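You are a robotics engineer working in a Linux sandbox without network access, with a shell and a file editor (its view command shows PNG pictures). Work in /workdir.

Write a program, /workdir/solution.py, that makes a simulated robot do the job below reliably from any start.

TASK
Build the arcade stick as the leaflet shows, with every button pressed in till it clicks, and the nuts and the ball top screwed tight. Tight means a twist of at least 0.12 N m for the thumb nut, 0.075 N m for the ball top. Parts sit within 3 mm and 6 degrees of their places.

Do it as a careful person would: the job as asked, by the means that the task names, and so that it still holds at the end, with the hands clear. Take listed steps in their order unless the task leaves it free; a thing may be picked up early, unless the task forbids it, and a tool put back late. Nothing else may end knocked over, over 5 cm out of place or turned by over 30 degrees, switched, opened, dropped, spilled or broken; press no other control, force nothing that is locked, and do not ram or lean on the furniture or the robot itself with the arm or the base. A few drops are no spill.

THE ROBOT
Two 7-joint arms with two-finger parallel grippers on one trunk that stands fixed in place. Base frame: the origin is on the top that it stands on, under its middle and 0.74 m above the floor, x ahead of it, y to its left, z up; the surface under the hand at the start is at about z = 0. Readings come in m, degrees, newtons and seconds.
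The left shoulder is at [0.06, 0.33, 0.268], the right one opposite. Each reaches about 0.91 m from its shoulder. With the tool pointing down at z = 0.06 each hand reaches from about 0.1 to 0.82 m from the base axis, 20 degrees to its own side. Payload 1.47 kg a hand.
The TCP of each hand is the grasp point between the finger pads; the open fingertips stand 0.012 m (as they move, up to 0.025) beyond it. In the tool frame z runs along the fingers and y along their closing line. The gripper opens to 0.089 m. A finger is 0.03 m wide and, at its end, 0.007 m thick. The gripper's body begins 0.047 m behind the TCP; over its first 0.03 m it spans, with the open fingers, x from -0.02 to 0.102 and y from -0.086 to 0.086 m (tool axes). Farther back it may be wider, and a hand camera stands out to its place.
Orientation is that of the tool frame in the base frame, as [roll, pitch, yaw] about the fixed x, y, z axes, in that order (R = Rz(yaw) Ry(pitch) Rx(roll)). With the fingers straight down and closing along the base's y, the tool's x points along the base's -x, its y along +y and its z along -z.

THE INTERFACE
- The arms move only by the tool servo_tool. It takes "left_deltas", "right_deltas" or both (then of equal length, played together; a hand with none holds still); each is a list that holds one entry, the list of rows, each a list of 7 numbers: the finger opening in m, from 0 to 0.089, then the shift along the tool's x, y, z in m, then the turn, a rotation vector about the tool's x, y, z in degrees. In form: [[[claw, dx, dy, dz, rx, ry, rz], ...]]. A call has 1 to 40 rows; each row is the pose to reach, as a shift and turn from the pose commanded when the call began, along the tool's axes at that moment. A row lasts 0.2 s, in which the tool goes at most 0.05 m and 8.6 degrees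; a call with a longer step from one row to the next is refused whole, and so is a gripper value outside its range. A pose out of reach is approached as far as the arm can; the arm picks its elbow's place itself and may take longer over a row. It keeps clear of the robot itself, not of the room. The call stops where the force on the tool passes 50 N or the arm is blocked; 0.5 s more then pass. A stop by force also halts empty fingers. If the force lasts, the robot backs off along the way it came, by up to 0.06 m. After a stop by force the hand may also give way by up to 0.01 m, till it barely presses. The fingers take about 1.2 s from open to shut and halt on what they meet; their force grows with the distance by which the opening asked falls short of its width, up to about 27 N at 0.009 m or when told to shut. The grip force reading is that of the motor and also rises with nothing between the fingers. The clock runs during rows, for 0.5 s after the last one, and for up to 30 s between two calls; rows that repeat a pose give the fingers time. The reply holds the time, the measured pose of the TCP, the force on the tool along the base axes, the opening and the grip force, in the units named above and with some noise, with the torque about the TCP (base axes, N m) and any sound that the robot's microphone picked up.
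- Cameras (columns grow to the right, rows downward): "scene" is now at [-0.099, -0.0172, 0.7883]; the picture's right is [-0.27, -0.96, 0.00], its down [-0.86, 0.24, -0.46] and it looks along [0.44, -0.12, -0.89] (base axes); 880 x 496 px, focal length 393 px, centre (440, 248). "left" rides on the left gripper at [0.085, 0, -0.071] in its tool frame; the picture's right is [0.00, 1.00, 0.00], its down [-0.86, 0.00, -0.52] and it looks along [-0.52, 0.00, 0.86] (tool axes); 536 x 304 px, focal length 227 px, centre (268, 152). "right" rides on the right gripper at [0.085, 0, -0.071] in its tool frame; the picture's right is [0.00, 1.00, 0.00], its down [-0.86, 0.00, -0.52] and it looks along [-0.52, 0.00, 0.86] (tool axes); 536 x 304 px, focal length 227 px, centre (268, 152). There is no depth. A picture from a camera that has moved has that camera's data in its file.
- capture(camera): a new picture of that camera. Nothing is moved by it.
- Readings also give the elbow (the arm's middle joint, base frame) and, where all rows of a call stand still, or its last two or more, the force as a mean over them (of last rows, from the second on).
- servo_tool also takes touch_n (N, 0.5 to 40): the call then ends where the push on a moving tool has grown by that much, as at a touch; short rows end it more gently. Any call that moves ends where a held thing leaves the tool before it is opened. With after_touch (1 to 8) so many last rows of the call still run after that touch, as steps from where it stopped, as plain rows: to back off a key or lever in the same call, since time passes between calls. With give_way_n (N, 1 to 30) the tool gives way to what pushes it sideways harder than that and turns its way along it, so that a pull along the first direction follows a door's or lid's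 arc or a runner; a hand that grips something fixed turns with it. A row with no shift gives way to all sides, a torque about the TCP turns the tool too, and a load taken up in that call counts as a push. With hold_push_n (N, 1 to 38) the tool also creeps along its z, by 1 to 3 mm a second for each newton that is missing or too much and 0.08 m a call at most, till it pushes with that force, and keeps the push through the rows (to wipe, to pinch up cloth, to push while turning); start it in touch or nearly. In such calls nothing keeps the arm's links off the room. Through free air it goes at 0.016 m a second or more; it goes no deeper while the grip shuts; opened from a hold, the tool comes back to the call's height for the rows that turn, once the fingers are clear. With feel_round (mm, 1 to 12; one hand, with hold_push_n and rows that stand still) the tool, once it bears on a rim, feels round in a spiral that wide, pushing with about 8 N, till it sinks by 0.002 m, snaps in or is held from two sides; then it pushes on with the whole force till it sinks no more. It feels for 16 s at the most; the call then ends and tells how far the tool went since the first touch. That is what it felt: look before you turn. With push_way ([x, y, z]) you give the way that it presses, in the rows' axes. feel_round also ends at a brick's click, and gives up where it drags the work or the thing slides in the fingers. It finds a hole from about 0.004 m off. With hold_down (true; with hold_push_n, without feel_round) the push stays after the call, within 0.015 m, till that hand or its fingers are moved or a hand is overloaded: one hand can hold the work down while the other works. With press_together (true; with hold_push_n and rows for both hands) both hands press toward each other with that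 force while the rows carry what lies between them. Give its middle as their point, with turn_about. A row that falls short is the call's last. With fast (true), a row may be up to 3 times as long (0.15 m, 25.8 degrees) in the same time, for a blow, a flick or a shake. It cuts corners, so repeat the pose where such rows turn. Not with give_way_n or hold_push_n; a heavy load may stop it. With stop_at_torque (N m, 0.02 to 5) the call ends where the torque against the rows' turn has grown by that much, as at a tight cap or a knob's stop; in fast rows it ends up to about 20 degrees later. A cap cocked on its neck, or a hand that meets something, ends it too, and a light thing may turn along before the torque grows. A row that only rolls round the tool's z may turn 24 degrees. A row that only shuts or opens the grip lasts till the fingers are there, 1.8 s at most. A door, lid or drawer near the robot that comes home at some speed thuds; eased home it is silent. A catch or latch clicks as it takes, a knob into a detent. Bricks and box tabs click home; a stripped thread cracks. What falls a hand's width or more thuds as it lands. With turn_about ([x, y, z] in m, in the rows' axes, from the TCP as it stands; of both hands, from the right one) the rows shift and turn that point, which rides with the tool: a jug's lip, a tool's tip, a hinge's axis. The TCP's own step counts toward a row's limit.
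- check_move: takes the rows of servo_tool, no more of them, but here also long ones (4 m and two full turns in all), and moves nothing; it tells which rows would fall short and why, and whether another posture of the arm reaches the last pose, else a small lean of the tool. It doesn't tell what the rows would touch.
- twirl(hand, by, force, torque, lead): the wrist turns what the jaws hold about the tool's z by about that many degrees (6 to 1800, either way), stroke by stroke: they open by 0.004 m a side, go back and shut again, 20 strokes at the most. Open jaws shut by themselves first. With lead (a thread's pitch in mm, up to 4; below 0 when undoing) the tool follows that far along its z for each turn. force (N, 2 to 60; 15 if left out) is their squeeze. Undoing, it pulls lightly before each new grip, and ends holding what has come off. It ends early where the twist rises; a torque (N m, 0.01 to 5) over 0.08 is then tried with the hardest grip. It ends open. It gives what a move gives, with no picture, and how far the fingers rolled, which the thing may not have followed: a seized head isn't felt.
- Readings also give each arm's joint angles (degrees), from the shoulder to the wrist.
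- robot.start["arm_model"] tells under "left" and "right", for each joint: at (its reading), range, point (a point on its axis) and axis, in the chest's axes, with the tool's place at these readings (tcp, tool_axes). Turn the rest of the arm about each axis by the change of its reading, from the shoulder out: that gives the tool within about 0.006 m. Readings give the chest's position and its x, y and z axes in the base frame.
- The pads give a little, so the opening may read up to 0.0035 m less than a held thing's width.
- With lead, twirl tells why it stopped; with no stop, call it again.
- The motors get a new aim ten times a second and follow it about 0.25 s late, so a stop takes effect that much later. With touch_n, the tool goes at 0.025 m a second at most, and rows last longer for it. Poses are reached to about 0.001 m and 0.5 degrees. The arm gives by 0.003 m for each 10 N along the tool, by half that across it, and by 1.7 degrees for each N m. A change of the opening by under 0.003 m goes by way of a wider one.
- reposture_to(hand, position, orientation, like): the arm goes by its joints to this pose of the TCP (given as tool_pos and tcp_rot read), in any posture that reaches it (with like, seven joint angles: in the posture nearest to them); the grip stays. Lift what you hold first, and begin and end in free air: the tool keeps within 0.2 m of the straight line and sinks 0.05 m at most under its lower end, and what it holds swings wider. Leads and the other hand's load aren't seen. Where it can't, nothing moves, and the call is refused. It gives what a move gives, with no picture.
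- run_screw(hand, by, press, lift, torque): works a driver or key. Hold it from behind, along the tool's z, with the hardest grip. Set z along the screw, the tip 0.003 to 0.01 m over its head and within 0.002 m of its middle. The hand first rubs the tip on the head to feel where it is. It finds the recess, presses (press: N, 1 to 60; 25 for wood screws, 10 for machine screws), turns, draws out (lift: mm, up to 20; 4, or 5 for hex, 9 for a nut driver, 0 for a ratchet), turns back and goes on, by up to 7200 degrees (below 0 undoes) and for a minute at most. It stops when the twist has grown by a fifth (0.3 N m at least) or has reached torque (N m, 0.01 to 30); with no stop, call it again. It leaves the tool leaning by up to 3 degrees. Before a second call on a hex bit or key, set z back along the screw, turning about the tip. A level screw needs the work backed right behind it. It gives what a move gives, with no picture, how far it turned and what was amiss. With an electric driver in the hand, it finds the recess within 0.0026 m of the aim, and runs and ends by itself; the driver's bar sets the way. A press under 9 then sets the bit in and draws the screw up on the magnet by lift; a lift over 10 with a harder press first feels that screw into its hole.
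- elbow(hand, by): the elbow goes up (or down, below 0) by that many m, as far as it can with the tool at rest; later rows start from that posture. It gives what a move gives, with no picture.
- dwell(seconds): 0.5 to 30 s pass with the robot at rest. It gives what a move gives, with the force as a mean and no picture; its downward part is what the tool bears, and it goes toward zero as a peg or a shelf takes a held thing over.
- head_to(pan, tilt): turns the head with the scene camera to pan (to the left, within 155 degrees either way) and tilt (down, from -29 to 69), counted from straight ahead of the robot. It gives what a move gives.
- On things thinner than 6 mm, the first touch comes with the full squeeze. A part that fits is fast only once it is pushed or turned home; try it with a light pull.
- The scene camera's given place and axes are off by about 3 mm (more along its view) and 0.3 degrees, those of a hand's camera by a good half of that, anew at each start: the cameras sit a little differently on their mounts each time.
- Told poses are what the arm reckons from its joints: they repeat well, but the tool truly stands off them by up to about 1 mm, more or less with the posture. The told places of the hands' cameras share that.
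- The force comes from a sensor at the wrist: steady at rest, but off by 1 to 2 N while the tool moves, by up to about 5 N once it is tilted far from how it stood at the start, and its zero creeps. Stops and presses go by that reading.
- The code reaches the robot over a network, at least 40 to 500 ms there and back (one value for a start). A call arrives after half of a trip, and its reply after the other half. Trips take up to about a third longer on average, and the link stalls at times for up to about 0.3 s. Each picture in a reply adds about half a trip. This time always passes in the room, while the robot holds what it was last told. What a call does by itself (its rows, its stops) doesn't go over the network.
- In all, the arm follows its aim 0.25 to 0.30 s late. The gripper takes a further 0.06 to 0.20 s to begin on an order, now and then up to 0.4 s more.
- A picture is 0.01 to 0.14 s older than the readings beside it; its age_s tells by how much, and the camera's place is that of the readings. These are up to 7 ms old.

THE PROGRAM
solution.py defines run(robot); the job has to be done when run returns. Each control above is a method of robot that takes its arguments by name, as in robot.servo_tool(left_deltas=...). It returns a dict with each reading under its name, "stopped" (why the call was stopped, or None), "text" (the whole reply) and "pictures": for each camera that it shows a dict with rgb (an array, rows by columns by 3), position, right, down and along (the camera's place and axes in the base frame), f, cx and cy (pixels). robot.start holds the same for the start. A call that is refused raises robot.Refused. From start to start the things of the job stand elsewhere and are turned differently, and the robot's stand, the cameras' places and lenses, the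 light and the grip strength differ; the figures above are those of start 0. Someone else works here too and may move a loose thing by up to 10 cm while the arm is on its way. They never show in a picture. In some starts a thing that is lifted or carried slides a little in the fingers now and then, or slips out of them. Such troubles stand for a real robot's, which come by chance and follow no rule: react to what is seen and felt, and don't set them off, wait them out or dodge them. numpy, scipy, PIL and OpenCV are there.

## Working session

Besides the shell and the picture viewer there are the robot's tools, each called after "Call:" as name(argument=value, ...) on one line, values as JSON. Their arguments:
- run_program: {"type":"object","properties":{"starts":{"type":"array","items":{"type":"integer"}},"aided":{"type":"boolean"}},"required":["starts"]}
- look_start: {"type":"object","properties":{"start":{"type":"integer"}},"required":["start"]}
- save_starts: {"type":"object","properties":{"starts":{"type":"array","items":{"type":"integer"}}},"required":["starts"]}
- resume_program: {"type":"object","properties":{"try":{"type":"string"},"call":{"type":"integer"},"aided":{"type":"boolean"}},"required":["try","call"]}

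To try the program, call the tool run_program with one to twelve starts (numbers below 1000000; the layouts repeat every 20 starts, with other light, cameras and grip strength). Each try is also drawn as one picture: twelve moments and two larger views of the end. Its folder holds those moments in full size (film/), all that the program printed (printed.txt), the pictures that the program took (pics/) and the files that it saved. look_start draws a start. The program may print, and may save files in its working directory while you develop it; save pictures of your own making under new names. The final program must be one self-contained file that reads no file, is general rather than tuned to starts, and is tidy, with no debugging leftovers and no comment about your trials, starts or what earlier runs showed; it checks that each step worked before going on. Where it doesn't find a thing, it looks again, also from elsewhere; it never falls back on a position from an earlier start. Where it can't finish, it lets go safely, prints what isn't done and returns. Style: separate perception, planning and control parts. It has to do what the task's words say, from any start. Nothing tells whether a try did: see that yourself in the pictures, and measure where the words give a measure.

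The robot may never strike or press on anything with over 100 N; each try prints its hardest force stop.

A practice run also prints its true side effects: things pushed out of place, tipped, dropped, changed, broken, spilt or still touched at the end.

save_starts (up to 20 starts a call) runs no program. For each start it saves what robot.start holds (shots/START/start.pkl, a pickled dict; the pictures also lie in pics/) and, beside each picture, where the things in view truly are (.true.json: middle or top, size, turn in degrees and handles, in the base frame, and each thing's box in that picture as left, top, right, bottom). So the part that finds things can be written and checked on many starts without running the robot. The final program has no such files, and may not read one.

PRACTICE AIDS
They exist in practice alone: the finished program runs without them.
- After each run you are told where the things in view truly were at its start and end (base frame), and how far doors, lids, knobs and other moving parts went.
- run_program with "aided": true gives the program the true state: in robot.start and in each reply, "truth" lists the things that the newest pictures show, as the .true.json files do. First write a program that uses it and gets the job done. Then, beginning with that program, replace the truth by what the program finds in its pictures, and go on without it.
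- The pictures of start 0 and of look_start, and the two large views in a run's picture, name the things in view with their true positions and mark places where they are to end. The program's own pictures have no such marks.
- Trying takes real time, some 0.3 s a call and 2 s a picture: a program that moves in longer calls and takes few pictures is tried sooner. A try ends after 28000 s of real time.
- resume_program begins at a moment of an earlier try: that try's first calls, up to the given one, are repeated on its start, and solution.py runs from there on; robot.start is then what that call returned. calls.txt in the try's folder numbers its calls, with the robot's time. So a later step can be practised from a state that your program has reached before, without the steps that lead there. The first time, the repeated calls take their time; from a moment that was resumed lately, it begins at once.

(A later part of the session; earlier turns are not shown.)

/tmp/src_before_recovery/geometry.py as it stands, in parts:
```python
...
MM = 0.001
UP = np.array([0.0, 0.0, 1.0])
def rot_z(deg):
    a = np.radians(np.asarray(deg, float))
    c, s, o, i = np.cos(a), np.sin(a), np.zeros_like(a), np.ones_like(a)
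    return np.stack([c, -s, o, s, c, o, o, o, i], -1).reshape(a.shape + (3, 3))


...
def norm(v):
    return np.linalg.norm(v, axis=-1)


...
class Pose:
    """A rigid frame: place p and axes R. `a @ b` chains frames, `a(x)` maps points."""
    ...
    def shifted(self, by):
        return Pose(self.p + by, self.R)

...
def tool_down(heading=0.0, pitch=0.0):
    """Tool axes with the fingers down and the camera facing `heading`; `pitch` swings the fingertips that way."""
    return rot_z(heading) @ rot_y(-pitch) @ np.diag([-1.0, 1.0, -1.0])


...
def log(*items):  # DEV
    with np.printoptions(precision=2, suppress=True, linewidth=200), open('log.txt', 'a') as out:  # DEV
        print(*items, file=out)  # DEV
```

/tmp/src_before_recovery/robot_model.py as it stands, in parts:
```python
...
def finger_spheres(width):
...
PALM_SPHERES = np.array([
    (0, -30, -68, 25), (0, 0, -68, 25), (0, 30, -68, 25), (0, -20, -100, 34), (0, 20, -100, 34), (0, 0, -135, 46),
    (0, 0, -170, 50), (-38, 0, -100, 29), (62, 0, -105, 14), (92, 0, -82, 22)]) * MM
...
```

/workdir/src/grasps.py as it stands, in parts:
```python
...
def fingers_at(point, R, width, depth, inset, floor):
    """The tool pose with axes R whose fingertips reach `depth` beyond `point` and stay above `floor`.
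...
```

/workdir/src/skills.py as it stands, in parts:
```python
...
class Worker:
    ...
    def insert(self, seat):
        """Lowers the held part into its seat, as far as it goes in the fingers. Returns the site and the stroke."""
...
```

```bash
cd /workdir; cat > /tmp/f.py <<'E'
import sys; sys.path.insert(0,'/workdir/tools')
from st import *
import re
from scipy.optimize import least_squares
base=np.array([.06,-.33,0]); D=[]
def hand(t,o):
    s=np.vstack([PALM_SPHERES,finger_spheres(o)]); return t(s[:,:3])-base,s[:,3]
for l in open('/workdir/runs/030_start2/log.txt'):
    if l.startswith('A '):
        az,dh,pitch=map(int,l.split()[1:4])
        for z,r in re.findall(r'\(([\d.]+), np.float64\(([\d.]+)\)\)',l):
            d=rot_z(az)[:,0]; R=tool_down(az+dh,pitch); f=lambda r:hand(Pose(base+r*d+float(z)*UP,R),.047)
            D.append((f(float(r)*MM),f(float(r)*MM+.0013),f'{az},{dh},{pitch},{z}'))
B=np.array([.083,-.412,.022]); ss=(.15,.1,.07,.05,.04,.03,.02,.015,.01,.005,0)
V=((.005,-.007,.041,0),(.005,-.011,.037,0),(.003,-.011,.037,0),(.002,-.013,.037,0),(.003,-.011,.039,.0025),(.002,-.013,.039,.0025),(.005,-.011,.041,.0035))
for l in open('/workdir/runs/037_start59/log.txt'):
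    if l.startswith('A 3'):
        w=l.split(); R=tool_down(int(w[1]),int(w[2]))
        for (depth,inset,o,side),e in zip(V,w[3:]):
            k=int(e.split('/')[0])-1; t=fingers_at(B-(0,side,0),R,.0328,depth,inset,.0015)
            D.append((hand(t.shifted(-R[:,2]*ss[k]),o),hand(t.shifted(-R[:,2]*ss[k-1]),o),l[:10]))
def gap(h,x,kind):
    c,r=h
    if kind=='box': d=np.abs(c-(x[0],0,x[1]))-(x[2],x[3],x[4]); g=norm(np.maximum(d,0))+np.minimum(d.max(-1),0)
    else: g=norm(c-(x[0],0,x[1]))-x[2]
    col=np.hypot(norm(c[:,:2]),np.maximum(.14-c[:,2],0))-.052
    return (np.minimum(g-x[5],col-x[6])-r).min()
for kind,x0 in (('box',[0,.07,.046,.046,.02,.02,.016]),('sphere',[.014,.06,.049,0,0,.02,.016])):
    res=lambda x:np.array([max(gap(a,x,kind),0)+min(gap(b,x,kind),0) for a,b,_ in D]+[.3*(x[5]-.02),.1*(x[0]-x0[0])])/MM
    s=least_squares(res,x0,x_scale=.01,diff_step=None); r=res(s.x)
    print(kind,s.x/MM,np.sqrt((r**2).mean()).round(2),np.abs(r).max().round(1),[(D[k][2],round(r[k],1)) for k in np.argsort(-np.abs(r[:-2]))[:5]])
E
python3 /tmp/f.py
```

```text
box [ 0.19 66.36 48.62 45.31 27.62 15.05 17.77] 1.4 5.9 [('-30,0,-48,0.01', np.float64(-5.9)), ('-30,0,-48,0.02', np.float64(-4.9)), ('-30,180,35,0.02', np.float64(4.2)), ('-30,180,35,0.01', np.float64(3.8)), ('-30,180,58,0.13', np.float64(3.6))]
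sphere [13.88 63.74 51.2  -0.    0.   20.   17.77] 1.33 5.9 [('-30,0,-48,0.01', np.float64(-5.9)), ('-30,0,-48,0.02', np.float64(-4.9)), ('-30,180,58,0.02', np.float64(-4.3)), ('-30,180,35,0.01', np.float64(3.7)), ('-80,180,48,0.02', np.float64(-3.7))]
```

```bash
cd /workdir && wc -l src/*.py && cat tools/build.py
```

```text
   129 src/control.py
   267 src/finders.py
    97 src/geometry.py
   216 src/grasps.py
   223 src/job.py
    84 src/kin.py
   160 src/parts.py
   190 src/planning.py
   143 src/robot_model.py
   314 src/scene.py
   437 src/skills.py
   279 src/vision.py
  2539 total
"""build.py [dev] : concatenates src into solution.py; without 'dev' strips the DEV lines."""
import sys,re
dev='dev' in sys.argv
order='geometry robot_model parts vision finders scene planning grasps control skills job'.split()
head='"""Builds the arcade stick with the right arm, guided by its hand camera and its sense of touch."""\n'
out=[]
for name in order:
    lines=open(f'/workdir/src/{name}.py').read().split('\n')
    lines=[l for l in lines if not re.match(r'from (%s) import \*'%'|'.join(order),l)]
    if not dev: lines=[l for l in lines if not l.rstrip().endswith('# DEV')]
    out.append('\n'.join(lines).strip('\n'))
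text=head+'\n\n\n'.join(out)+'\n'
for a in sys.argv[1:]:
    if a.endswith('.py'): text+='\n\n'+open(a).read()
compile(text,'solution.py','exec')
open('/workdir/solution.py','w').write(text); print(len(text.split('\n')),'lines')
```

```bash
cd /workdir && wc -c src/*.py && cat src/skills.py
```

```text
  6657 src/control.py
 14044 src/finders.py
  2526 src/geometry.py
 10521 src/grasps.py
 10640 src/job.py
  3731 src/kin.py
  7400 src/parts.py
 10616 src/planning.py
  7138 src/robot_model.py
 17577 src/scene.py
 23424 src/skills.py
 14536 src/vision.py
128810 total
from control import *
# ============================================================================
# Control: the skills of the working hand
# ============================================================================

@dataclass
class Load:
    """The part in the hand, its pose in the tool frame, and the tool's pose when it was taken."""
    kind: Kind
    in_hand: Pose
    taken: Pose


@dataclass
class Thread:
    """A screwed part's pitch (m), its squeeze (m) while it is run down, and the twist (N m) to tighten it to."""
    lead: float
    squeeze: float
    twist: float


THREADS = {NUT: Thread(0.0008, 0.0045, 0.18), BALL: Thread(0.001, 0.004, 0.13)}


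class Worker:
    """The right hand with its camera: goes places, looks, takes parts and puts them in.

    `lost_at` is the place round which a part has to be sought, after it fell or was not where it had been.
    """

    CARRY_HEIGHT = 0.13
    PICK_RISE = 0.095
    STROKES = (280.0, 160.0)
    SHUT = 0.004
    DABS = [radius * MM * rot_z(angle)[:, 0] for radius, step in ((0, 360), (1.0, 60), (1.9, 40)) for angle in range(0, 360, step)]

    def __init__(self, link, scene, arm, idle_arm):
        self.link = link
        self.scene = scene
        self.arm = arm
        self.idle_arm = idle_arm
        self.planner = Planner(arm.kin, scene, np.vstack([HEAD_POLE, idle_arm.spheres()]))
        self.correction = np.zeros(7)
        self.load = None
        self.lost_at = None

    # ---- looking ----

    def picture(self):
        self.link.call('dwell', seconds=0.5)
        shot = self.link.call('capture', camera=self.arm.side)['pictures'][self.arm.side]
        links = self.arm.spheres()[:len(self.arm.kin.link_of)]
        fingers = [self.arm.pose(piece) for piece in finger_pieces(self.arm.width)]
        log('  picture', self.link.calls, self.link.reply['time'], self.arm.pose.p / MM, self.arm.q.round())  # DEV
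        dump(self, shot)  # DEV
        return Picture(shot, self.correction, np.vstack([self.planner.rest_of_robot, links]), fingers)

    def picture_from(self, target, distance):
        aside = (-38, 38) if self.load and self.load.kind is PANEL else (0,)
        self.visit(views(np.asarray(target, float), distance, aside), self.arm.width, 0.0)
        return self.picture()

    def look(self, options, opening):
        """A picture from one of these tool poses, with the fingers at `opening`; None if the arm can't get to any."""
        if self.arm.opening > opening:
            self.arm.grip(opening)
        plan = self.plan(options, opening, 0.0)
        if plan is None:
            return None
        self.travel(*plan)
        if self.arm.opening < opening:
            self.arm.grip(opening)
        return self.picture()

    def pictures_round(self, target, distance):
        """Up to three close pictures of a place, each from another side."""
        options, pictures = views(target, distance, (0, -32, 32), best_pitch=0), []
        options = [(tool, cost + 10 * self.scene.behind_case(target, tool(CAMERA_IN_TOOL.p))) for tool, cost in options]
        while options and len(pictures) < 3 and (picture := self.look(options, FULL_OPEN)):
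            pictures.append(picture)
            options = [(tool, cost) for tool, cost in options if norm(tool(CAMERA_IN_TOOL.p) - picture.eye) > 0.6 * distance]
        return pictures

    def calibrate(self, panel):
        """Finds how the camera truly sits on the hand, from pictures of the panel taken while the tool rolls."""
        spots = [panel((x, y, 0.13)) for x in (-0.03, 0.03) for y in (-0.03, 0.03)]
        self.visit([(Pose(p, tool_down(heading)), 0.0) for p in spots for heading in range(0, 360, 30)], FULL_OPEN, 0.0, spin=110)
        pictures = []
        for turn in (-110, 110, 110):
            self.arm.play(self.arm.roll(turn), FULL_OPEN)
            pictures.append(self.picture())
        self.arm.play(self.arm.roll(-110))
        fit = find_panel(pictures, least=0.15)
        if fit is not None:
            fit = refine(pictures, PANEL.shape, fit.pose, SLIDE_AND_TURN + CAMERA, (8, 5, 3, 2, 1.5, 1.5), count=400)
            log('calibration', pictures[0].correction, fit.pose.p / MM, fit.pose.yaw, fit.quality, fit.seen)  # DEV
        if fit is None or fit.quality < 0.55:
            raise Trouble('the panel was not seen well enough to set the camera by')
        self.correction = pictures[0].correction
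        self.scene.add_panel(fit)

    # ---- going places ----

    def plan(self, options, width, rise, spin=0.0, without=None, slanted=False):
        """The best site among `options` that there is a route to, and that route; or None."""
        load = self.load and load_spheres(self.load.kind, self.load.in_hand)
        sites = self.planner.sites(options, self.arm.q, width, self.scene.solids(without), rise, load, spin, slanted)
        for site in itertools.islice(sites, 8):
            route = self.planner.route(self.arm.q, site.q, max(width, self.arm.width), self.scene.solids(), load)
            if route is not None:
                return site, route
        return None

    def travel(self, site, route):
        for q in route:
            self.go_by_joints(q, site.hover if q is route[-1] else None)
        return site

    def go_by_joints(self, q, pose=None, halvings=3):
        """One leg of a route. A leg that is refused is cut in two; from one that is blocked, the arm backs out."""
        start = self.arm.q
        try:
            stopped = self.arm.reposture(q, pose)
        except self.link.robot.Refused:
            log('   refused', self.arm.q.round(), q.round())  # DEV
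            if not halvings:
                self.planner.shunned.append(q)
                raise
            self.go_by_joints((start + q) / 2, None, halvings - 1)
            return self.go_by_joints(q, pose, halvings - 1)
        if np.abs(self.arm.q - q).max() > 12 or stopped: log('   posture off', self.arm.q.round(1), q.round())  # DEV
        self.check(None)
        if stopped:
            self.planner.shunned.append(q)
            self.arm.reposture(self.arm.q + (start - self.arm.q) * min(1.0, 15 / np.abs(start - self.arm.q).max(initial=1)))
            self.check(stopped)
        if norm(np.subtract(*self.arm.kin.spheres([self.arm.q, q], PALM_SPHERES)[0])).max() > 0.08:
            self.planner.shunned.append(q)
            raise Trouble('the arm took another posture than planned')

    def visit(self, options, width, rise, spin=0.0):
        """Goes to hover over one of the tool poses in `options`."""
        plan = self.plan(options, width, rise, spin)
        if plan is None:
            raise Trouble('there is no free way to the place')
        return self.travel(*plan)

    def check(self, stopped):
        """Makes sure that a move through free air ended well and that the load is still there."""
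        if self.load and self.arm.width < self.arm.opening + 0.003:
            kind = self.load.kind
            self.lose(kind, (self.arm.pose @ self.load.in_hand).p)
            self.arm.grip(self.arm.opening + 0.018)
            raise Trouble(f'the {kind.name} slipped out of the fingers')
        if stopped:
            self.planner.shunned += [self.arm.q] * ('left the tool' not in stopped)
            raise Trouble(f'the arm was stopped: {stopped}')

    def lose(self, kind, place):
        """Notes that a part lies somewhere round `place`, in any stance."""
        self.load, self.lost_at = None, place * (1, 1, 0)
        self.scene.upset.add(kind)

    def rise_to(self, height, way_up=UP):
        """Lifts the tool till the TCP is at `height`, or as far as the arm can."""
        if height > self.arm.aim.p[2]:
            stopped = self.arm.shift((height - self.arm.aim.p[2]) * way_up, step=0.025)
            self.check(None if stopped == OUT_OF_REACH else stopped)

    def sink(self, goal, free, touch, way_up=UP, step=0.004):
        """Goes over `goal`, then down: briskly till `free` above it, and on by feel. Returns the height that is left."""
        height = self.arm.aim.p[2] - goal.p[2]
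        free = min(free, height)
        self.check(self.arm.move(goal.shifted(height * way_up), goal.shifted(free * way_up), step=0.02))
        aim = self.arm.aim_for(goal)
        stopped = self.arm.move(aim.shifted(max(free - 0.002, 0) * way_up), aim, step=step, touch_n=touch)
        left = self.arm.pose.p[2] - goal.p[2]
        self.check(stopped if stopped == OUT_OF_REACH and left > 0.0035 else None)
        return left

    # ---- taking and setting down ----

    def approach(self, part, reluctance):
        """Hovers over the part with the fingers ready; returns the site and the manner of taking it, or None."""
        plans = []
        for manner in manners(part, reluctance):
            if all(cost > manner.least_cost + 2 for cost, *_ in plans):
                plan = self.plan(manner.options, manner.width + manner.play, self.PICK_RISE, without=part, slanted=not manner.direct)
                plans += [(plan[0].cost + manner.cost, plan, manner)] if plan else []
        if not plans:
            log(' no grasp', part.kind.name, part.pose.p / MM)  # DEV
            return None
        _, plan, manner = min(plans, key=lambda entry: entry[0])
        site = self.travel(*plan)
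        self.arm.grip(manner.width + manner.play)
        log(' approach', part.kind.name, part.pose.p / MM, 'leaning' * (not manner.direct), round(180 - site.work.tilt), round(site.cost, 1), manner.width, manner.play)  # DEV
        return site, manner

    def take(self, part, site, manner):
        """Looks at the part from the site and lifts it; returns False if it isn't there as expected."""
        kind, expected, opening = part.kind, part.pose, self.arm.opening
        part = self.scene.confirm(self.picture(), part)
        if part is None:
            log('   not there')  # DEV
            self.lost_at = expected.p * (1, 1, 0) if self.scene.lacking(kind) else None
            return False
        turn = float(wrap(Pose(R=part.pose.R @ expected.R.T).yaw, kind.symmetry or 360)) if part.turn_shows else 0.0
        motion = upright(part.pose.p, turn) @ Pose(-expected.p)
        goal = motion @ site.work
        log('   seen', part.pose.p / MM, round(turn, 1), round(part.merit, 2), truth(self, kind, part.pose))  # DEV
        if abs(turn) > 12 or not self.planner.can_sink(self.arm.q, goal.p - site.hover.p, site.way_up, opening, self.scene.solids(part)):
            log('   replan')  # DEV
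            return False
        if self.sink(goal, part.solids()[0].top - lowest_finger(goal, manner.width) + 0.014, 5, site.way_up) > 0.003:
            log('   sink short', (self.arm.pose.p - goal.p) / MM)  # DEV
            self.planner.bumped.append(goal)
        else:
            self.arm.grip(manner.width - 0.012)
            log('   grip', self.arm.width, (self.arm.pose.p - goal.p) / MM)  # DEV
            if abs(self.arm.width - manner.width) < (0.003 if part.standing else 0.005):
                self.load = Load(kind, self.arm.pose.inverse() @ motion @ expected, self.arm.pose)
            else:
                self.arm.grip(opening)
        self.scene.take(part)
        if self.load is None:
            self.lose(kind, part.pose.p)
        self.rise_to(site.hover.p[2], site.way_up)
        return self.load is not None

    def release(self, play):
        self.load = None
        self.arm.grip(self.arm.width + play)

    def set_down(self):
        """Lays the panel back on its stand, and any other part on a free spot of the table, as upright as it can."""
        load, play = self.load, HANDLING[self.load.kind].play
        if load.kind is PANEL and PANEL in self.scene.homes:
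            site = self.visit([(self.scene.homes[PANEL] @ load.in_hand.inverse(), 0.0)], self.arm.width + play, self.PICK_RISE)
        else:
            site = self.hover_over_free_spot(play)
        self.sink(site.work.raised(-0.002), 0.014, 3)
        pose = self.arm.pose @ load.in_hand
        log('   set down', pose.p / MM, round(pose.tilt), round(180 - site.work.tilt), 'fall', round(corners(load.kind, pose)[:, 2].min() / MM, 1))  # DEV
        self.release(play)
        if load.kind in self.scene.upset:
            self.lose(load.kind, pose.p)
        else:
            self.scene.loose.append(Part(load.kind, upright(pose.p * (1, 1, 0), pose.yaw), 2.0, 0.002, fallen=load.kind in STAND_HEIGHT))
        self.rise_to(site.hover.p[2], site.way_up)

    def hover_over_free_spot(self, play):
        kind, in_hand = self.load.kind, self.load.in_hand
        for _ in range(3):
            plans = (self.plan(options, self.arm.width + play, self.PICK_RISE)
                     for tool, _ in footings(kind, self.load.taken, in_hand) for options in self.handy_places(tool))
            plan = next(filter(None, plans), None)
            if plan is None:
                break
            site = self.travel(*plan)
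            self.scene.update(self.past_load(self.picture()), kind)
            if room_at(self.scene, (site.work @ in_hand).p) > kind.reach + 0.01:
                return site
        raise Trouble('there is no free spot on the table')

    def handy_places(self, footing):
        """Yields batches of tool poses that leave the part on free spots, turned so that it is easy to take again."""
        kind, in_hand, options = self.load.kind, self.load.in_hand, []
        turns = np.arange(0, 360, 30)
        spots = itertools.islice(free_spots(self.scene, kind, self.arm.pose.p), 16)
        for count, (spot, cost) in enumerate(spots, 1):
            tools = [upright(spot, turn) @ footing for turn in turns]
            parts = [Part(kind, tool @ in_hand, 2.0, 0.001) for tool in tools]
            efforts = np.array([self.effort(part) for part in parts] if parts[0].turn_shows else [self.effort(parts[0])] * len(turns))
            efforts = (np.roll(efforts, 1) + 2 * efforts + np.roll(efforts, -1)) / 4
            options += [(tool, cost + effort) for tool, effort in zip(tools, efforts) if effort < 5]
            if options and count % 4 == 0:
                yield options
                options = []

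    def effort(self, part):
        """How much harder than at its best the part would be to take where it lies, up to a limit."""
        manner = min(manners(part, 20), key=lambda manner: manner.least_cost)
        best = [(tool, cost + manner.cost - manner.least_cost) for tool, cost in manner.options if cost + manner.cost < manner.least_cost + 4]
        sites = self.planner.sites(best, None, manner.width + manner.play, self.scene.solids(), self.PICK_RISE, slanted=not manner.direct)
        return min([12.0] + [site.cost for site in itertools.islice(sites, 1)])

    def past_load(self, picture):
        """The picture with the held part masked out."""
        return picture.without(self.load.kind.shape.placed(self.arm.pose @ self.load.in_hand).pieces) if self.load else picture

    # ---- putting in ----

    def sight_load(self, picture):
        """Measures how the part lies in the fingers; one that hangs askew is set down."""
        kind, tool = self.load.kind, self.arm.pose
        fit = sight_held(picture, kind, tool @ self.load.in_hand)
        log('   held', ((tool.inverse() @ fit.pose).p - self.load.in_hand.p) / MM, fit.pose.p / MM, round(fit.pose.yaw, 1), 'lean', round(fit.pose.tilt, 1), round(fit.quality, 2), round(fit.seen, 2), truth(self, kind, fit.pose))  # DEV
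        if fit.quality > 0.3:
            self.load.in_hand = tool.inverse() @ fit.pose
        if fit.quality <= 0.3 or fit.pose.tilt > 5:
            self.put_aside(f'the {kind.name} hangs askew in the fingers')

    def put_aside(self, reason):
        """Sets the held part down, to be looked at and taken anew."""
        self.scene.upset.add(self.load.kind)
        self.set_down()
        raise Trouble(reason)

    def sight_case(self, picture):
        """Brings the case's pose up to date; returns False if it had to be sought anew from above."""
        if self.scene.track_case(self.past_load(picture)):
            return True
        for x, y in ((0, 0), (0.05, 0.07), (0.05, -0.07)):
            if self.scene.refind_case(self.past_load(self.picture_from(self.scene.case.p + (x, y, 0), 0.36))):
                return False
        raise Trouble('the case is not to be seen')

    def hover_over(self, kind, seat):
        """Goes over a seat, with its part or without. Returns the site and the stroke that the tool is free to roll there."""
        handling, entry = HANDLING[kind], self.scene.case @ entry_to(kind, seat)
        tools = placings(kind, entry, self.load.in_hand) if self.load else [tool for tool, _ in grasps(kind, entry)]
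        options, width = with_view_of(self.scene, tools), handling.width + (0.009 if kind in THREADS else 0.002)
        plans = [(self.plan(options, width, self.CARRY_HEIGHT - handling.enters, stroke / 2), stroke)
                 for stroke in (self.STROKES if kind in THREADS else (0.0,))]
        plans = [(plan[0].cost - stroke / 40, plan, stroke) for plan, stroke in plans if plan]
        if not plans:
            raise Trouble(f'there is no free way to the seat of the {kind.name}')
        _, plan, stroke = min(plans, key=lambda entry: entry[0])
        log(' hover', kind.name, round(plan[0].cost, 1), stroke)  # DEV
        return self.travel(*plan), stroke

    def insert(self, seat):
        """Lowers the held part into its seat, as far as it goes in the fingers. Returns the site and the stroke."""
        kind, site = self.load.kind, None
        entry = entry_to(kind, seat)
        for _ in range(3):
            if site is None:
                if kind is PANEL and not self.peek_past_panel(entry):
                    continue
                site, stroke = self.hover_over(kind, seat)
            picture = self.picture()
            self.sight_load(picture)
            if kind is not PANEL and not self.sight_case(picture):
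                site = None
                continue
            if kind is WASHER:
                self.scene.track_shaft(self.past_load(picture))
            held, target = self.arm.pose @ self.load.in_hand, self.scene.case @ entry.shifted(self.scene.shaft_shift)
            turn = float(wrap(target.yaw - held.yaw, kind.symmetry)) if kind.symmetry else 0.0
            goal = upright(target.p, turn) @ Pose(-held.p) @ Pose(self.arm.pose.p, self.arm.aim.R)
            if self.lower_in(goal):
                return site, stroke
            self.rise_to(site.hover.p[2])
        return self.put_aside(f'the {kind.name} does not go in')

    def peek_past_panel(self, entry):
        """The held panel hides the case from above, so the case is sighted from beside it."""
        shifts = [(0, 0.11, 0), (0, -0.11, 0), (0.12, 0, 0)]
        options = [(self.scene.case @ entry.shifted(shift) @ self.load.in_hand.inverse(), 0.0) for shift in shifts]
        self.visit([(tool.raised(self.CARRY_HEIGHT - entry.p[2]), cost) for tool, cost in options], self.arm.width, 0.0)
        return self.sight_case(self.picture())

    def lower_in(self, goal):
        """Sinks the part to `goal`; where it catches on a rim, pushes a little harder and then feels round for the way in."""
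        def left():
            self.check(None)
            return self.arm.pose.p[2] - goal.p[2]

        handling, beyond, near_enough, on_a_rim = HANDLING[self.load.kind], 0.001, 0.0028, 0.0045
        free = handling.meets - handling.enters + beyond + 0.007
        if self.load.kind is not WASHER:
            self.sink(goal.raised(-beyond), free, 3)
        elif not self.dab_in(goal, free):
            return False
        for feel in (False, True):
            if left() > near_enough or not feel: log('   left', round(left() / MM, 1), (self.arm.pose.p - goal.p)[:2] / MM, truth(self, self.load.kind, self.arm.pose @ self.load.in_hand))  # DEV
            if feel and left() > on_a_rim:
                self.arm.play([self.arm.aim] * 2, hold_push_n=8, feel_round=3, push_way=(-UP @ self.arm.aim.R).tolist())
            if left() > near_enough:
                self.arm.shift(-(left() + beyond) * UP, step=0.002, touch_n=7)
        return left() < near_enough

    def dab_in(self, goal, free):
        """Tries spots round `goal` with light touches till the washer, too thin to be rubbed round, goes over the sleeve."""
        rim = HANDLING[SLEEVE].seat + SLEEVE.height - HANDLING[WASHER].enters
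        self.sink(goal.raised(rim + 0.004), free - rim - 0.004, 2.5)
        for shift in self.DABS:
            left = self.sink(goal.shifted(shift), free, 2.5, step=0.002)
            log('   dab', shift / MM, round(left / MM, 1), (self.arm.pose.p - goal.p)[:2] / MM, truth(self, WASHER, self.arm.pose @ self.load.in_hand))  # DEV
            if left < rim - 0.008:
                return True
            self.rise_to(goal.p[2] + max(left, rim) + 0.004)
        return False

    def press(self, button, clicks):
        """Presses the button that rests in its hole with the shut fingers; `clicks` were heard before it was put there."""
        over = Pose(button.raised(TEAL.height + fingertip(self.SHUT)).p, self.arm.aim.R)
        self.check(self.arm.move(over.raised(0.022), step=0.02))
        self.arm.grip(self.SHUT)
        for force in (7, 14, 25):
            left = self.sink(over.raised(-0.012), 0.019, force) - 0.012
            log('   press', force, self.link.clicks - clicks, round(left / MM, 1))  # DEV
            self.check(self.arm.move(over.raised(0.007), step=0.01))
            if self.link.clicks > clicks:
                break
        if abs(left) > 0.0025:
            raise Trouble('the button did not go home')

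    def screw(self, kind, pose, stroke):
        """Runs the part that stands on its thread at `pose` down stroke by stroke, and tightens it."""
        handling, thread = HANDLING[kind], THREADS[kind]
        loose, middle = handling.width + 0.009, Pose(pinch(kind, pose, 0, 0).p, self.arm.aim.R)
        way = pose.p[2] - handling.seat
        self.load = None
        self.arm.grip(loose)
        if self.sink(middle, 0.02, 5) > 0.003:
            raise Trouble(f'the fingers do not get round the {kind.name}')

        def roll_back_to(angle):
            now = (middle.inverse() @ self.arm.aim).yaw
            self.check(self.arm.play(self.arm.roll(angle - now, start=middle @ Pose(R=rot_z(now))), loose))

        for _ in range(int(1.7 * (handling.enters - handling.seat) / thread.lead * 360 / stroke) + 3):
            roll_back_to(-stroke / 2)
            stopped = self.arm.play(self.arm.roll(stroke, thread.lead * (way > 0)), handling.width - thread.squeeze, stop_at_torque=0.07)
            if abs(self.arm.width - handling.width) > 0.003:
                raise Trouble(f'the {kind.name} is not between the fingers')
            advance = thread.lead * (way > 0) * ((middle.inverse() @ self.arm.aim).yaw + stroke / 2) / 360
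            middle, way = middle.raised(-advance), way - advance
            if stopped:
                log('   strokes', _ + 1, round(way / MM, 1), truth(self, kind, self.arm.pose))  # DEV
                roll_back_to(-stroke / 4)
                reply = self.arm.call('twirl', by=60, force=15, torque=thread.twist, lead=thread.lead / MM)
                self.arm.grip(loose)
                if 'rose to the torque' in reply['text']:
                    return
        raise Trouble(f'the {kind.name} does not get tight')
```

```bash
cd /workdir && cat src/job.py
```

```text
from skills import *
# ============================================================================
# Control: the job
# ============================================================================

STEPS = ([(LEVER, LEVER_AT), (BOARD, BOARD_AT), (PANEL, (0, 0))] + [(NUT, stud) for stud in STUDS]
         + [(kind, hole) for kind, holes in ((TEAL, TEAL_HOLES), (ORANGE, ORANGE_HOLES), (WHITE, WHITE_HOLES)) for hole in holes]
         + [(SLEEVE, LEVER_AT), (WASHER, LEVER_AT), (BALL, LEVER_AT)])


class Job:
    """Surveys the table and mounts the parts in the leaflet's order."""

    IDLE_POSTURE = np.array([-25.0, -30, 0, 125, 0, 85, 0])
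    ATTEMPTS = 6
    PATIENCE = 600.0

    def __init__(self, robot):
        self.link = Link(robot)
        self.arm, self.idle_arm = Arm(self.link, 'right'), Arm(self.link, 'left')
        spheres = self.arm.spheres()
        nearest_wall = min((spheres[:, 1] - spheres[:, 3]).min() - 0.005, self.arm.kin.shoulder[1] - 0.15)
        self.scene = Scene(Room(nearest_wall, [(-1.0, 1.0, 0.48)]))
        self.worker = None
        self.tried = None
        self.deadline = 0.0

    def run(self):
        try:
            self.park_idle_arm()
            self.persist(self.survey)
            for kind, spot in STEPS:
                log('STEP', kind.name, spot, self.link.calls, self.link.reply['time'])  # DEV
                self.persist(self.mount, kind, seat_at(kind, spot))
            print('The arcade stick is built.')
        except (Trouble, self.link.robot.Refused) as trouble:
            left = ', '.join(kind.name for kind, _ in STEPS[len(self.scene.mounted):])
            print(f'Stopped because {trouble}. Not done: {left}.')
        self.withdraw()

    def persist(self, step, *arguments):
        """Runs a step; where it goes wrong, lifts the hand clear and runs it again."""
        self.deadline = self.link.reply['time'] + self.PATIENCE
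        for attempt in range(self.ATTEMPTS):
            try:
                if attempt:
                    self.worker.rise_to(0.17)
                return step(*arguments)
            except (Trouble, self.link.robot.Refused) as trouble:
                log('TROUBLE', trouble, self.link.calls)  # DEV
                if 'slipped' not in str(trouble): print('trouble:', trouble, self.link.calls)  # DEV
                if attempt == self.ATTEMPTS - 1 or self.link.reply['time'] > self.deadline:
                    raise

    def mind_the_time(self):
        if self.link.reply['time'] > self.deadline:
            raise Trouble('a step makes no headway')

    # ---- finding things ----

    def park_idle_arm(self):
        planner = Planner(self.idle_arm.kin, self.scene, np.vstack([HEAD_POLE, self.arm.spheres()]))
        for q in planner.route(self.idle_arm.q, self.IDLE_POSTURE, FULL_OPEN, self.scene.solids()) or [self.IDLE_POSTURE]:
            self.idle_arm.reposture(q)
        self.worker = Worker(self.link, self.scene, self.arm, self.idle_arm)

    def survey(self):
        """Finds the wall, the leaflets and the case, sets the camera by the panel, and maps the parts."""
        pictures = self.find_room()
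        closer = list(self.sweep())
        pictures += closer
        self.scene.room.leaflets = find_leaflets(pictures, 0.45) or self.scene.room.leaflets
        self.scene.case, self.scene.loose = None, []
        panel = find_panel(pictures, least=0.2)
        if panel is None:
            raise Trouble('the panel was not found')
        self.worker.calibrate(panel.pose)
        for picture in pictures:
            picture.correct(self.worker.correction)
        case = find_case(pictures)
        if case is None:
            raise Trouble('the case was not found')
        self.scene.case = case.pose
        self.scene.room.wall_y = find_wall(closer, self.scene.room.wall_y + 0.025) or self.scene.room.wall_y
        for picture in pictures:
            self.scene.update(picture, PANEL)
        further = self.sweep(0.05)
        while any(map(self.scene.lacking, LOOSE_KINDS)) and (picture := next(further, None)):
            self.scene.update(picture)
        log('room', self.scene.room.wall_y, np.array(self.scene.room.leaflets).tolist(), 'case', self.scene.case.p / MM, self.scene.case.yaw)  # DEV
        for kind in LOOSE_KINDS: log('  ', kind.name, kind.count, [(*(p.pose.p[:2] / MM).round().astype(int).tolist(), round(p.merit, 2)) for p in self.scene.loose if p.kind is kind])  # DEV

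    def find_room(self):
        pictures, beyond = [], self.arm.kin.shoulder[1] - 0.09
        self.arm.grip(Worker.SHUT)
        for y, distance in ((-0.3, 0.45), (-0.5, 0.5)):
            pictures.append(self.worker.picture_from((0.33, y, 0), distance))
            wall = find_wall(pictures, beyond)
            if wall is not None:
                break
        self.scene.room = Room(-0.85 if wall is None else wall + 0.005, find_leaflets(pictures, 0.45) or self.scene.room.leaflets)
        return pictures

    def look_at(self, places, opening):
        """Yields pictures from above those of these places that the arm can reach."""
        for x, y in places:
            self.mind_the_time()
            if picture := self.worker.look(views(np.array([x, y, 0]), 0.29), opening):
                yield picture

    def sweep(self, shift=0.0):
        """Yields pictures that cover the table from the wall to the far side of the kit."""
        rows = self.scene.room.wall_y + np.array([0.61, 0.375, 0.14]) + shift
        return self.look_at([(0.4 - shift, y) for y in rows] + [(0.14 + shift, y) for y in rows[::-1]], Worker.SHUT)

    def examine(self, picture, kind, near=None):
        """Looks closely at what may be a stray part of this kind in the picture; returns whether one was found."""
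        fresh = (place for place in self.scene.strays(picture, kind, near) if not self.scene.is_decoy(kind, place))
        for place in itertools.islice(fresh, 2):
            if self.scene.identify(self.worker.pictures_round(place, 0.19 + kind.reach), kind, place):
                log('   ', truth(self.worker, kind, self.scene.loose[-1].pose))  # DEV
                return True
        return False

    def seek_lost(self, kind):
        """Looks for the part round the place where it was lost."""
        near, self.worker.lost_at = self.worker.lost_at, None
        log('SEEK', kind.name, near[:2] / MM, self.link.calls)  # DEV
        for picture in self.look_at(near[:2] + [(0, 0), (0.08, -0.08), (-0.08, 0.08)], FULL_OPEN):
            if self.examine(picture, kind, near):
                return

    # ---- mounting ----

    def go_for(self, kind, reluctance):
        """Hovers over a part of this kind; where none is known or in reach, looks the table over from several places."""
        if self.worker.lost_at is not None:
            self.seek_lost(kind)
        sweeps = itertools.chain(self.sweep(0.05), self.sweep())
        out_of_reach = []
        while True:
            for part in self.scene.candidates(kind):
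                reached = None if part in out_of_reach else self.worker.approach(part, reluctance)
                if reached is not None:
                    return (part, *reached)
                out_of_reach.append(part)
            picture = next(sweeps, None)
            if picture is None:
                raise Trouble(f'no {kind.name} is to be seen within reach')
            self.scene.update(picture)
            if self.scene.lacking(kind):
                self.examine(picture, kind)

    def fetch(self, kind):
        """Ends with a part of this kind held the way it is put in."""
        reluctance = 3
        for _ in range(8):
            part, site, manner = self.go_for(kind, reluctance)
            if part.kind is not kind:
                self.scene.update(self.worker.picture())
            elif self.worker.take(part, site, manner):
                if manner.direct:
                    return
                self.worker.set_down()
                reluctance = 20
        raise Trouble(f'the {kind.name} could not be taken')

    def mount(self, kind, seat):
        """Puts a part into its seat, unless an earlier attempt left it there, makes it fast and checks it."""
        worker, clicks, pose = self.worker, self.link.clicks, None
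        if self.tried is seat and worker.load is None:
            site, stroke, pose = self.revisit(kind, seat)
        if pose is None:
            if worker.load is None:
                self.fetch(kind)
            self.tried = seat
            site, stroke = worker.insert(seat)
            pose = self.arm.pose @ worker.load.in_hand
            if kind not in THREADS:
                worker.release(0.005 if kind is BOARD else 0.007)
        if kind in THREADS:
            worker.screw(kind, pose, stroke)
        elif kind in BUTTONS:
            worker.press(pose.raised(seat.p[2] - pose.p[2]), clicks)
        worker.rise_to(site.work.p[2] + 0.04)
        picture = worker.picture()
        if kind is not PANEL:
            self.scene.track_case(picture.without(self.scene.showing(kind, seat)))
        felt_home = kind in THREADS or kind in BUTTONS
        if self.scene.locate(picture, kind, seat) is None:  # DEV
            log('   DOUBT', truth(worker, kind, self.scene.case @ seat))  # DEV
        if not felt_home and self.scene.locate(picture, kind, seat) is None:
            raise Trouble(f'the {kind.name} is not in its seat')
        self.scene.mounted.append((kind, seat))
        worker.rise_to(site.hover.p[2])

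    def revisit(self, kind, seat):
        """Looks whether the last attempt left the part in its seat. Returns the site, the stroke, and its pose or None."""
        worker = self.worker
        for _ in range(2):
            site, stroke = worker.hover_over(kind, seat)
            picture = worker.picture()
            if kind is PANEL or worker.sight_case(picture.without(self.scene.showing(kind, seat))):
                break
        pose = self.scene.locate(picture, kind, seat) or self.scene.locate(picture, kind, entry_to(kind, seat))
        if pose is None:
            self.tried = None
            if worker.lost_at is None and self.scene.lacking(kind):
                worker.lose(kind, (self.scene.case @ seat).p)
        return site, stroke, pose

    def withdraw(self):
        """Leaves the hand empty and high above the work."""
        try:
            if self.worker.load is not None:
                self.worker.set_down()
            self.worker.rise_to(0.2)
        except (Trouble, self.link.robot.Refused) as trouble:
            print(f'The hand could not withdraw: {trouble}.')


def run(robot):
    Job(robot).run()
```

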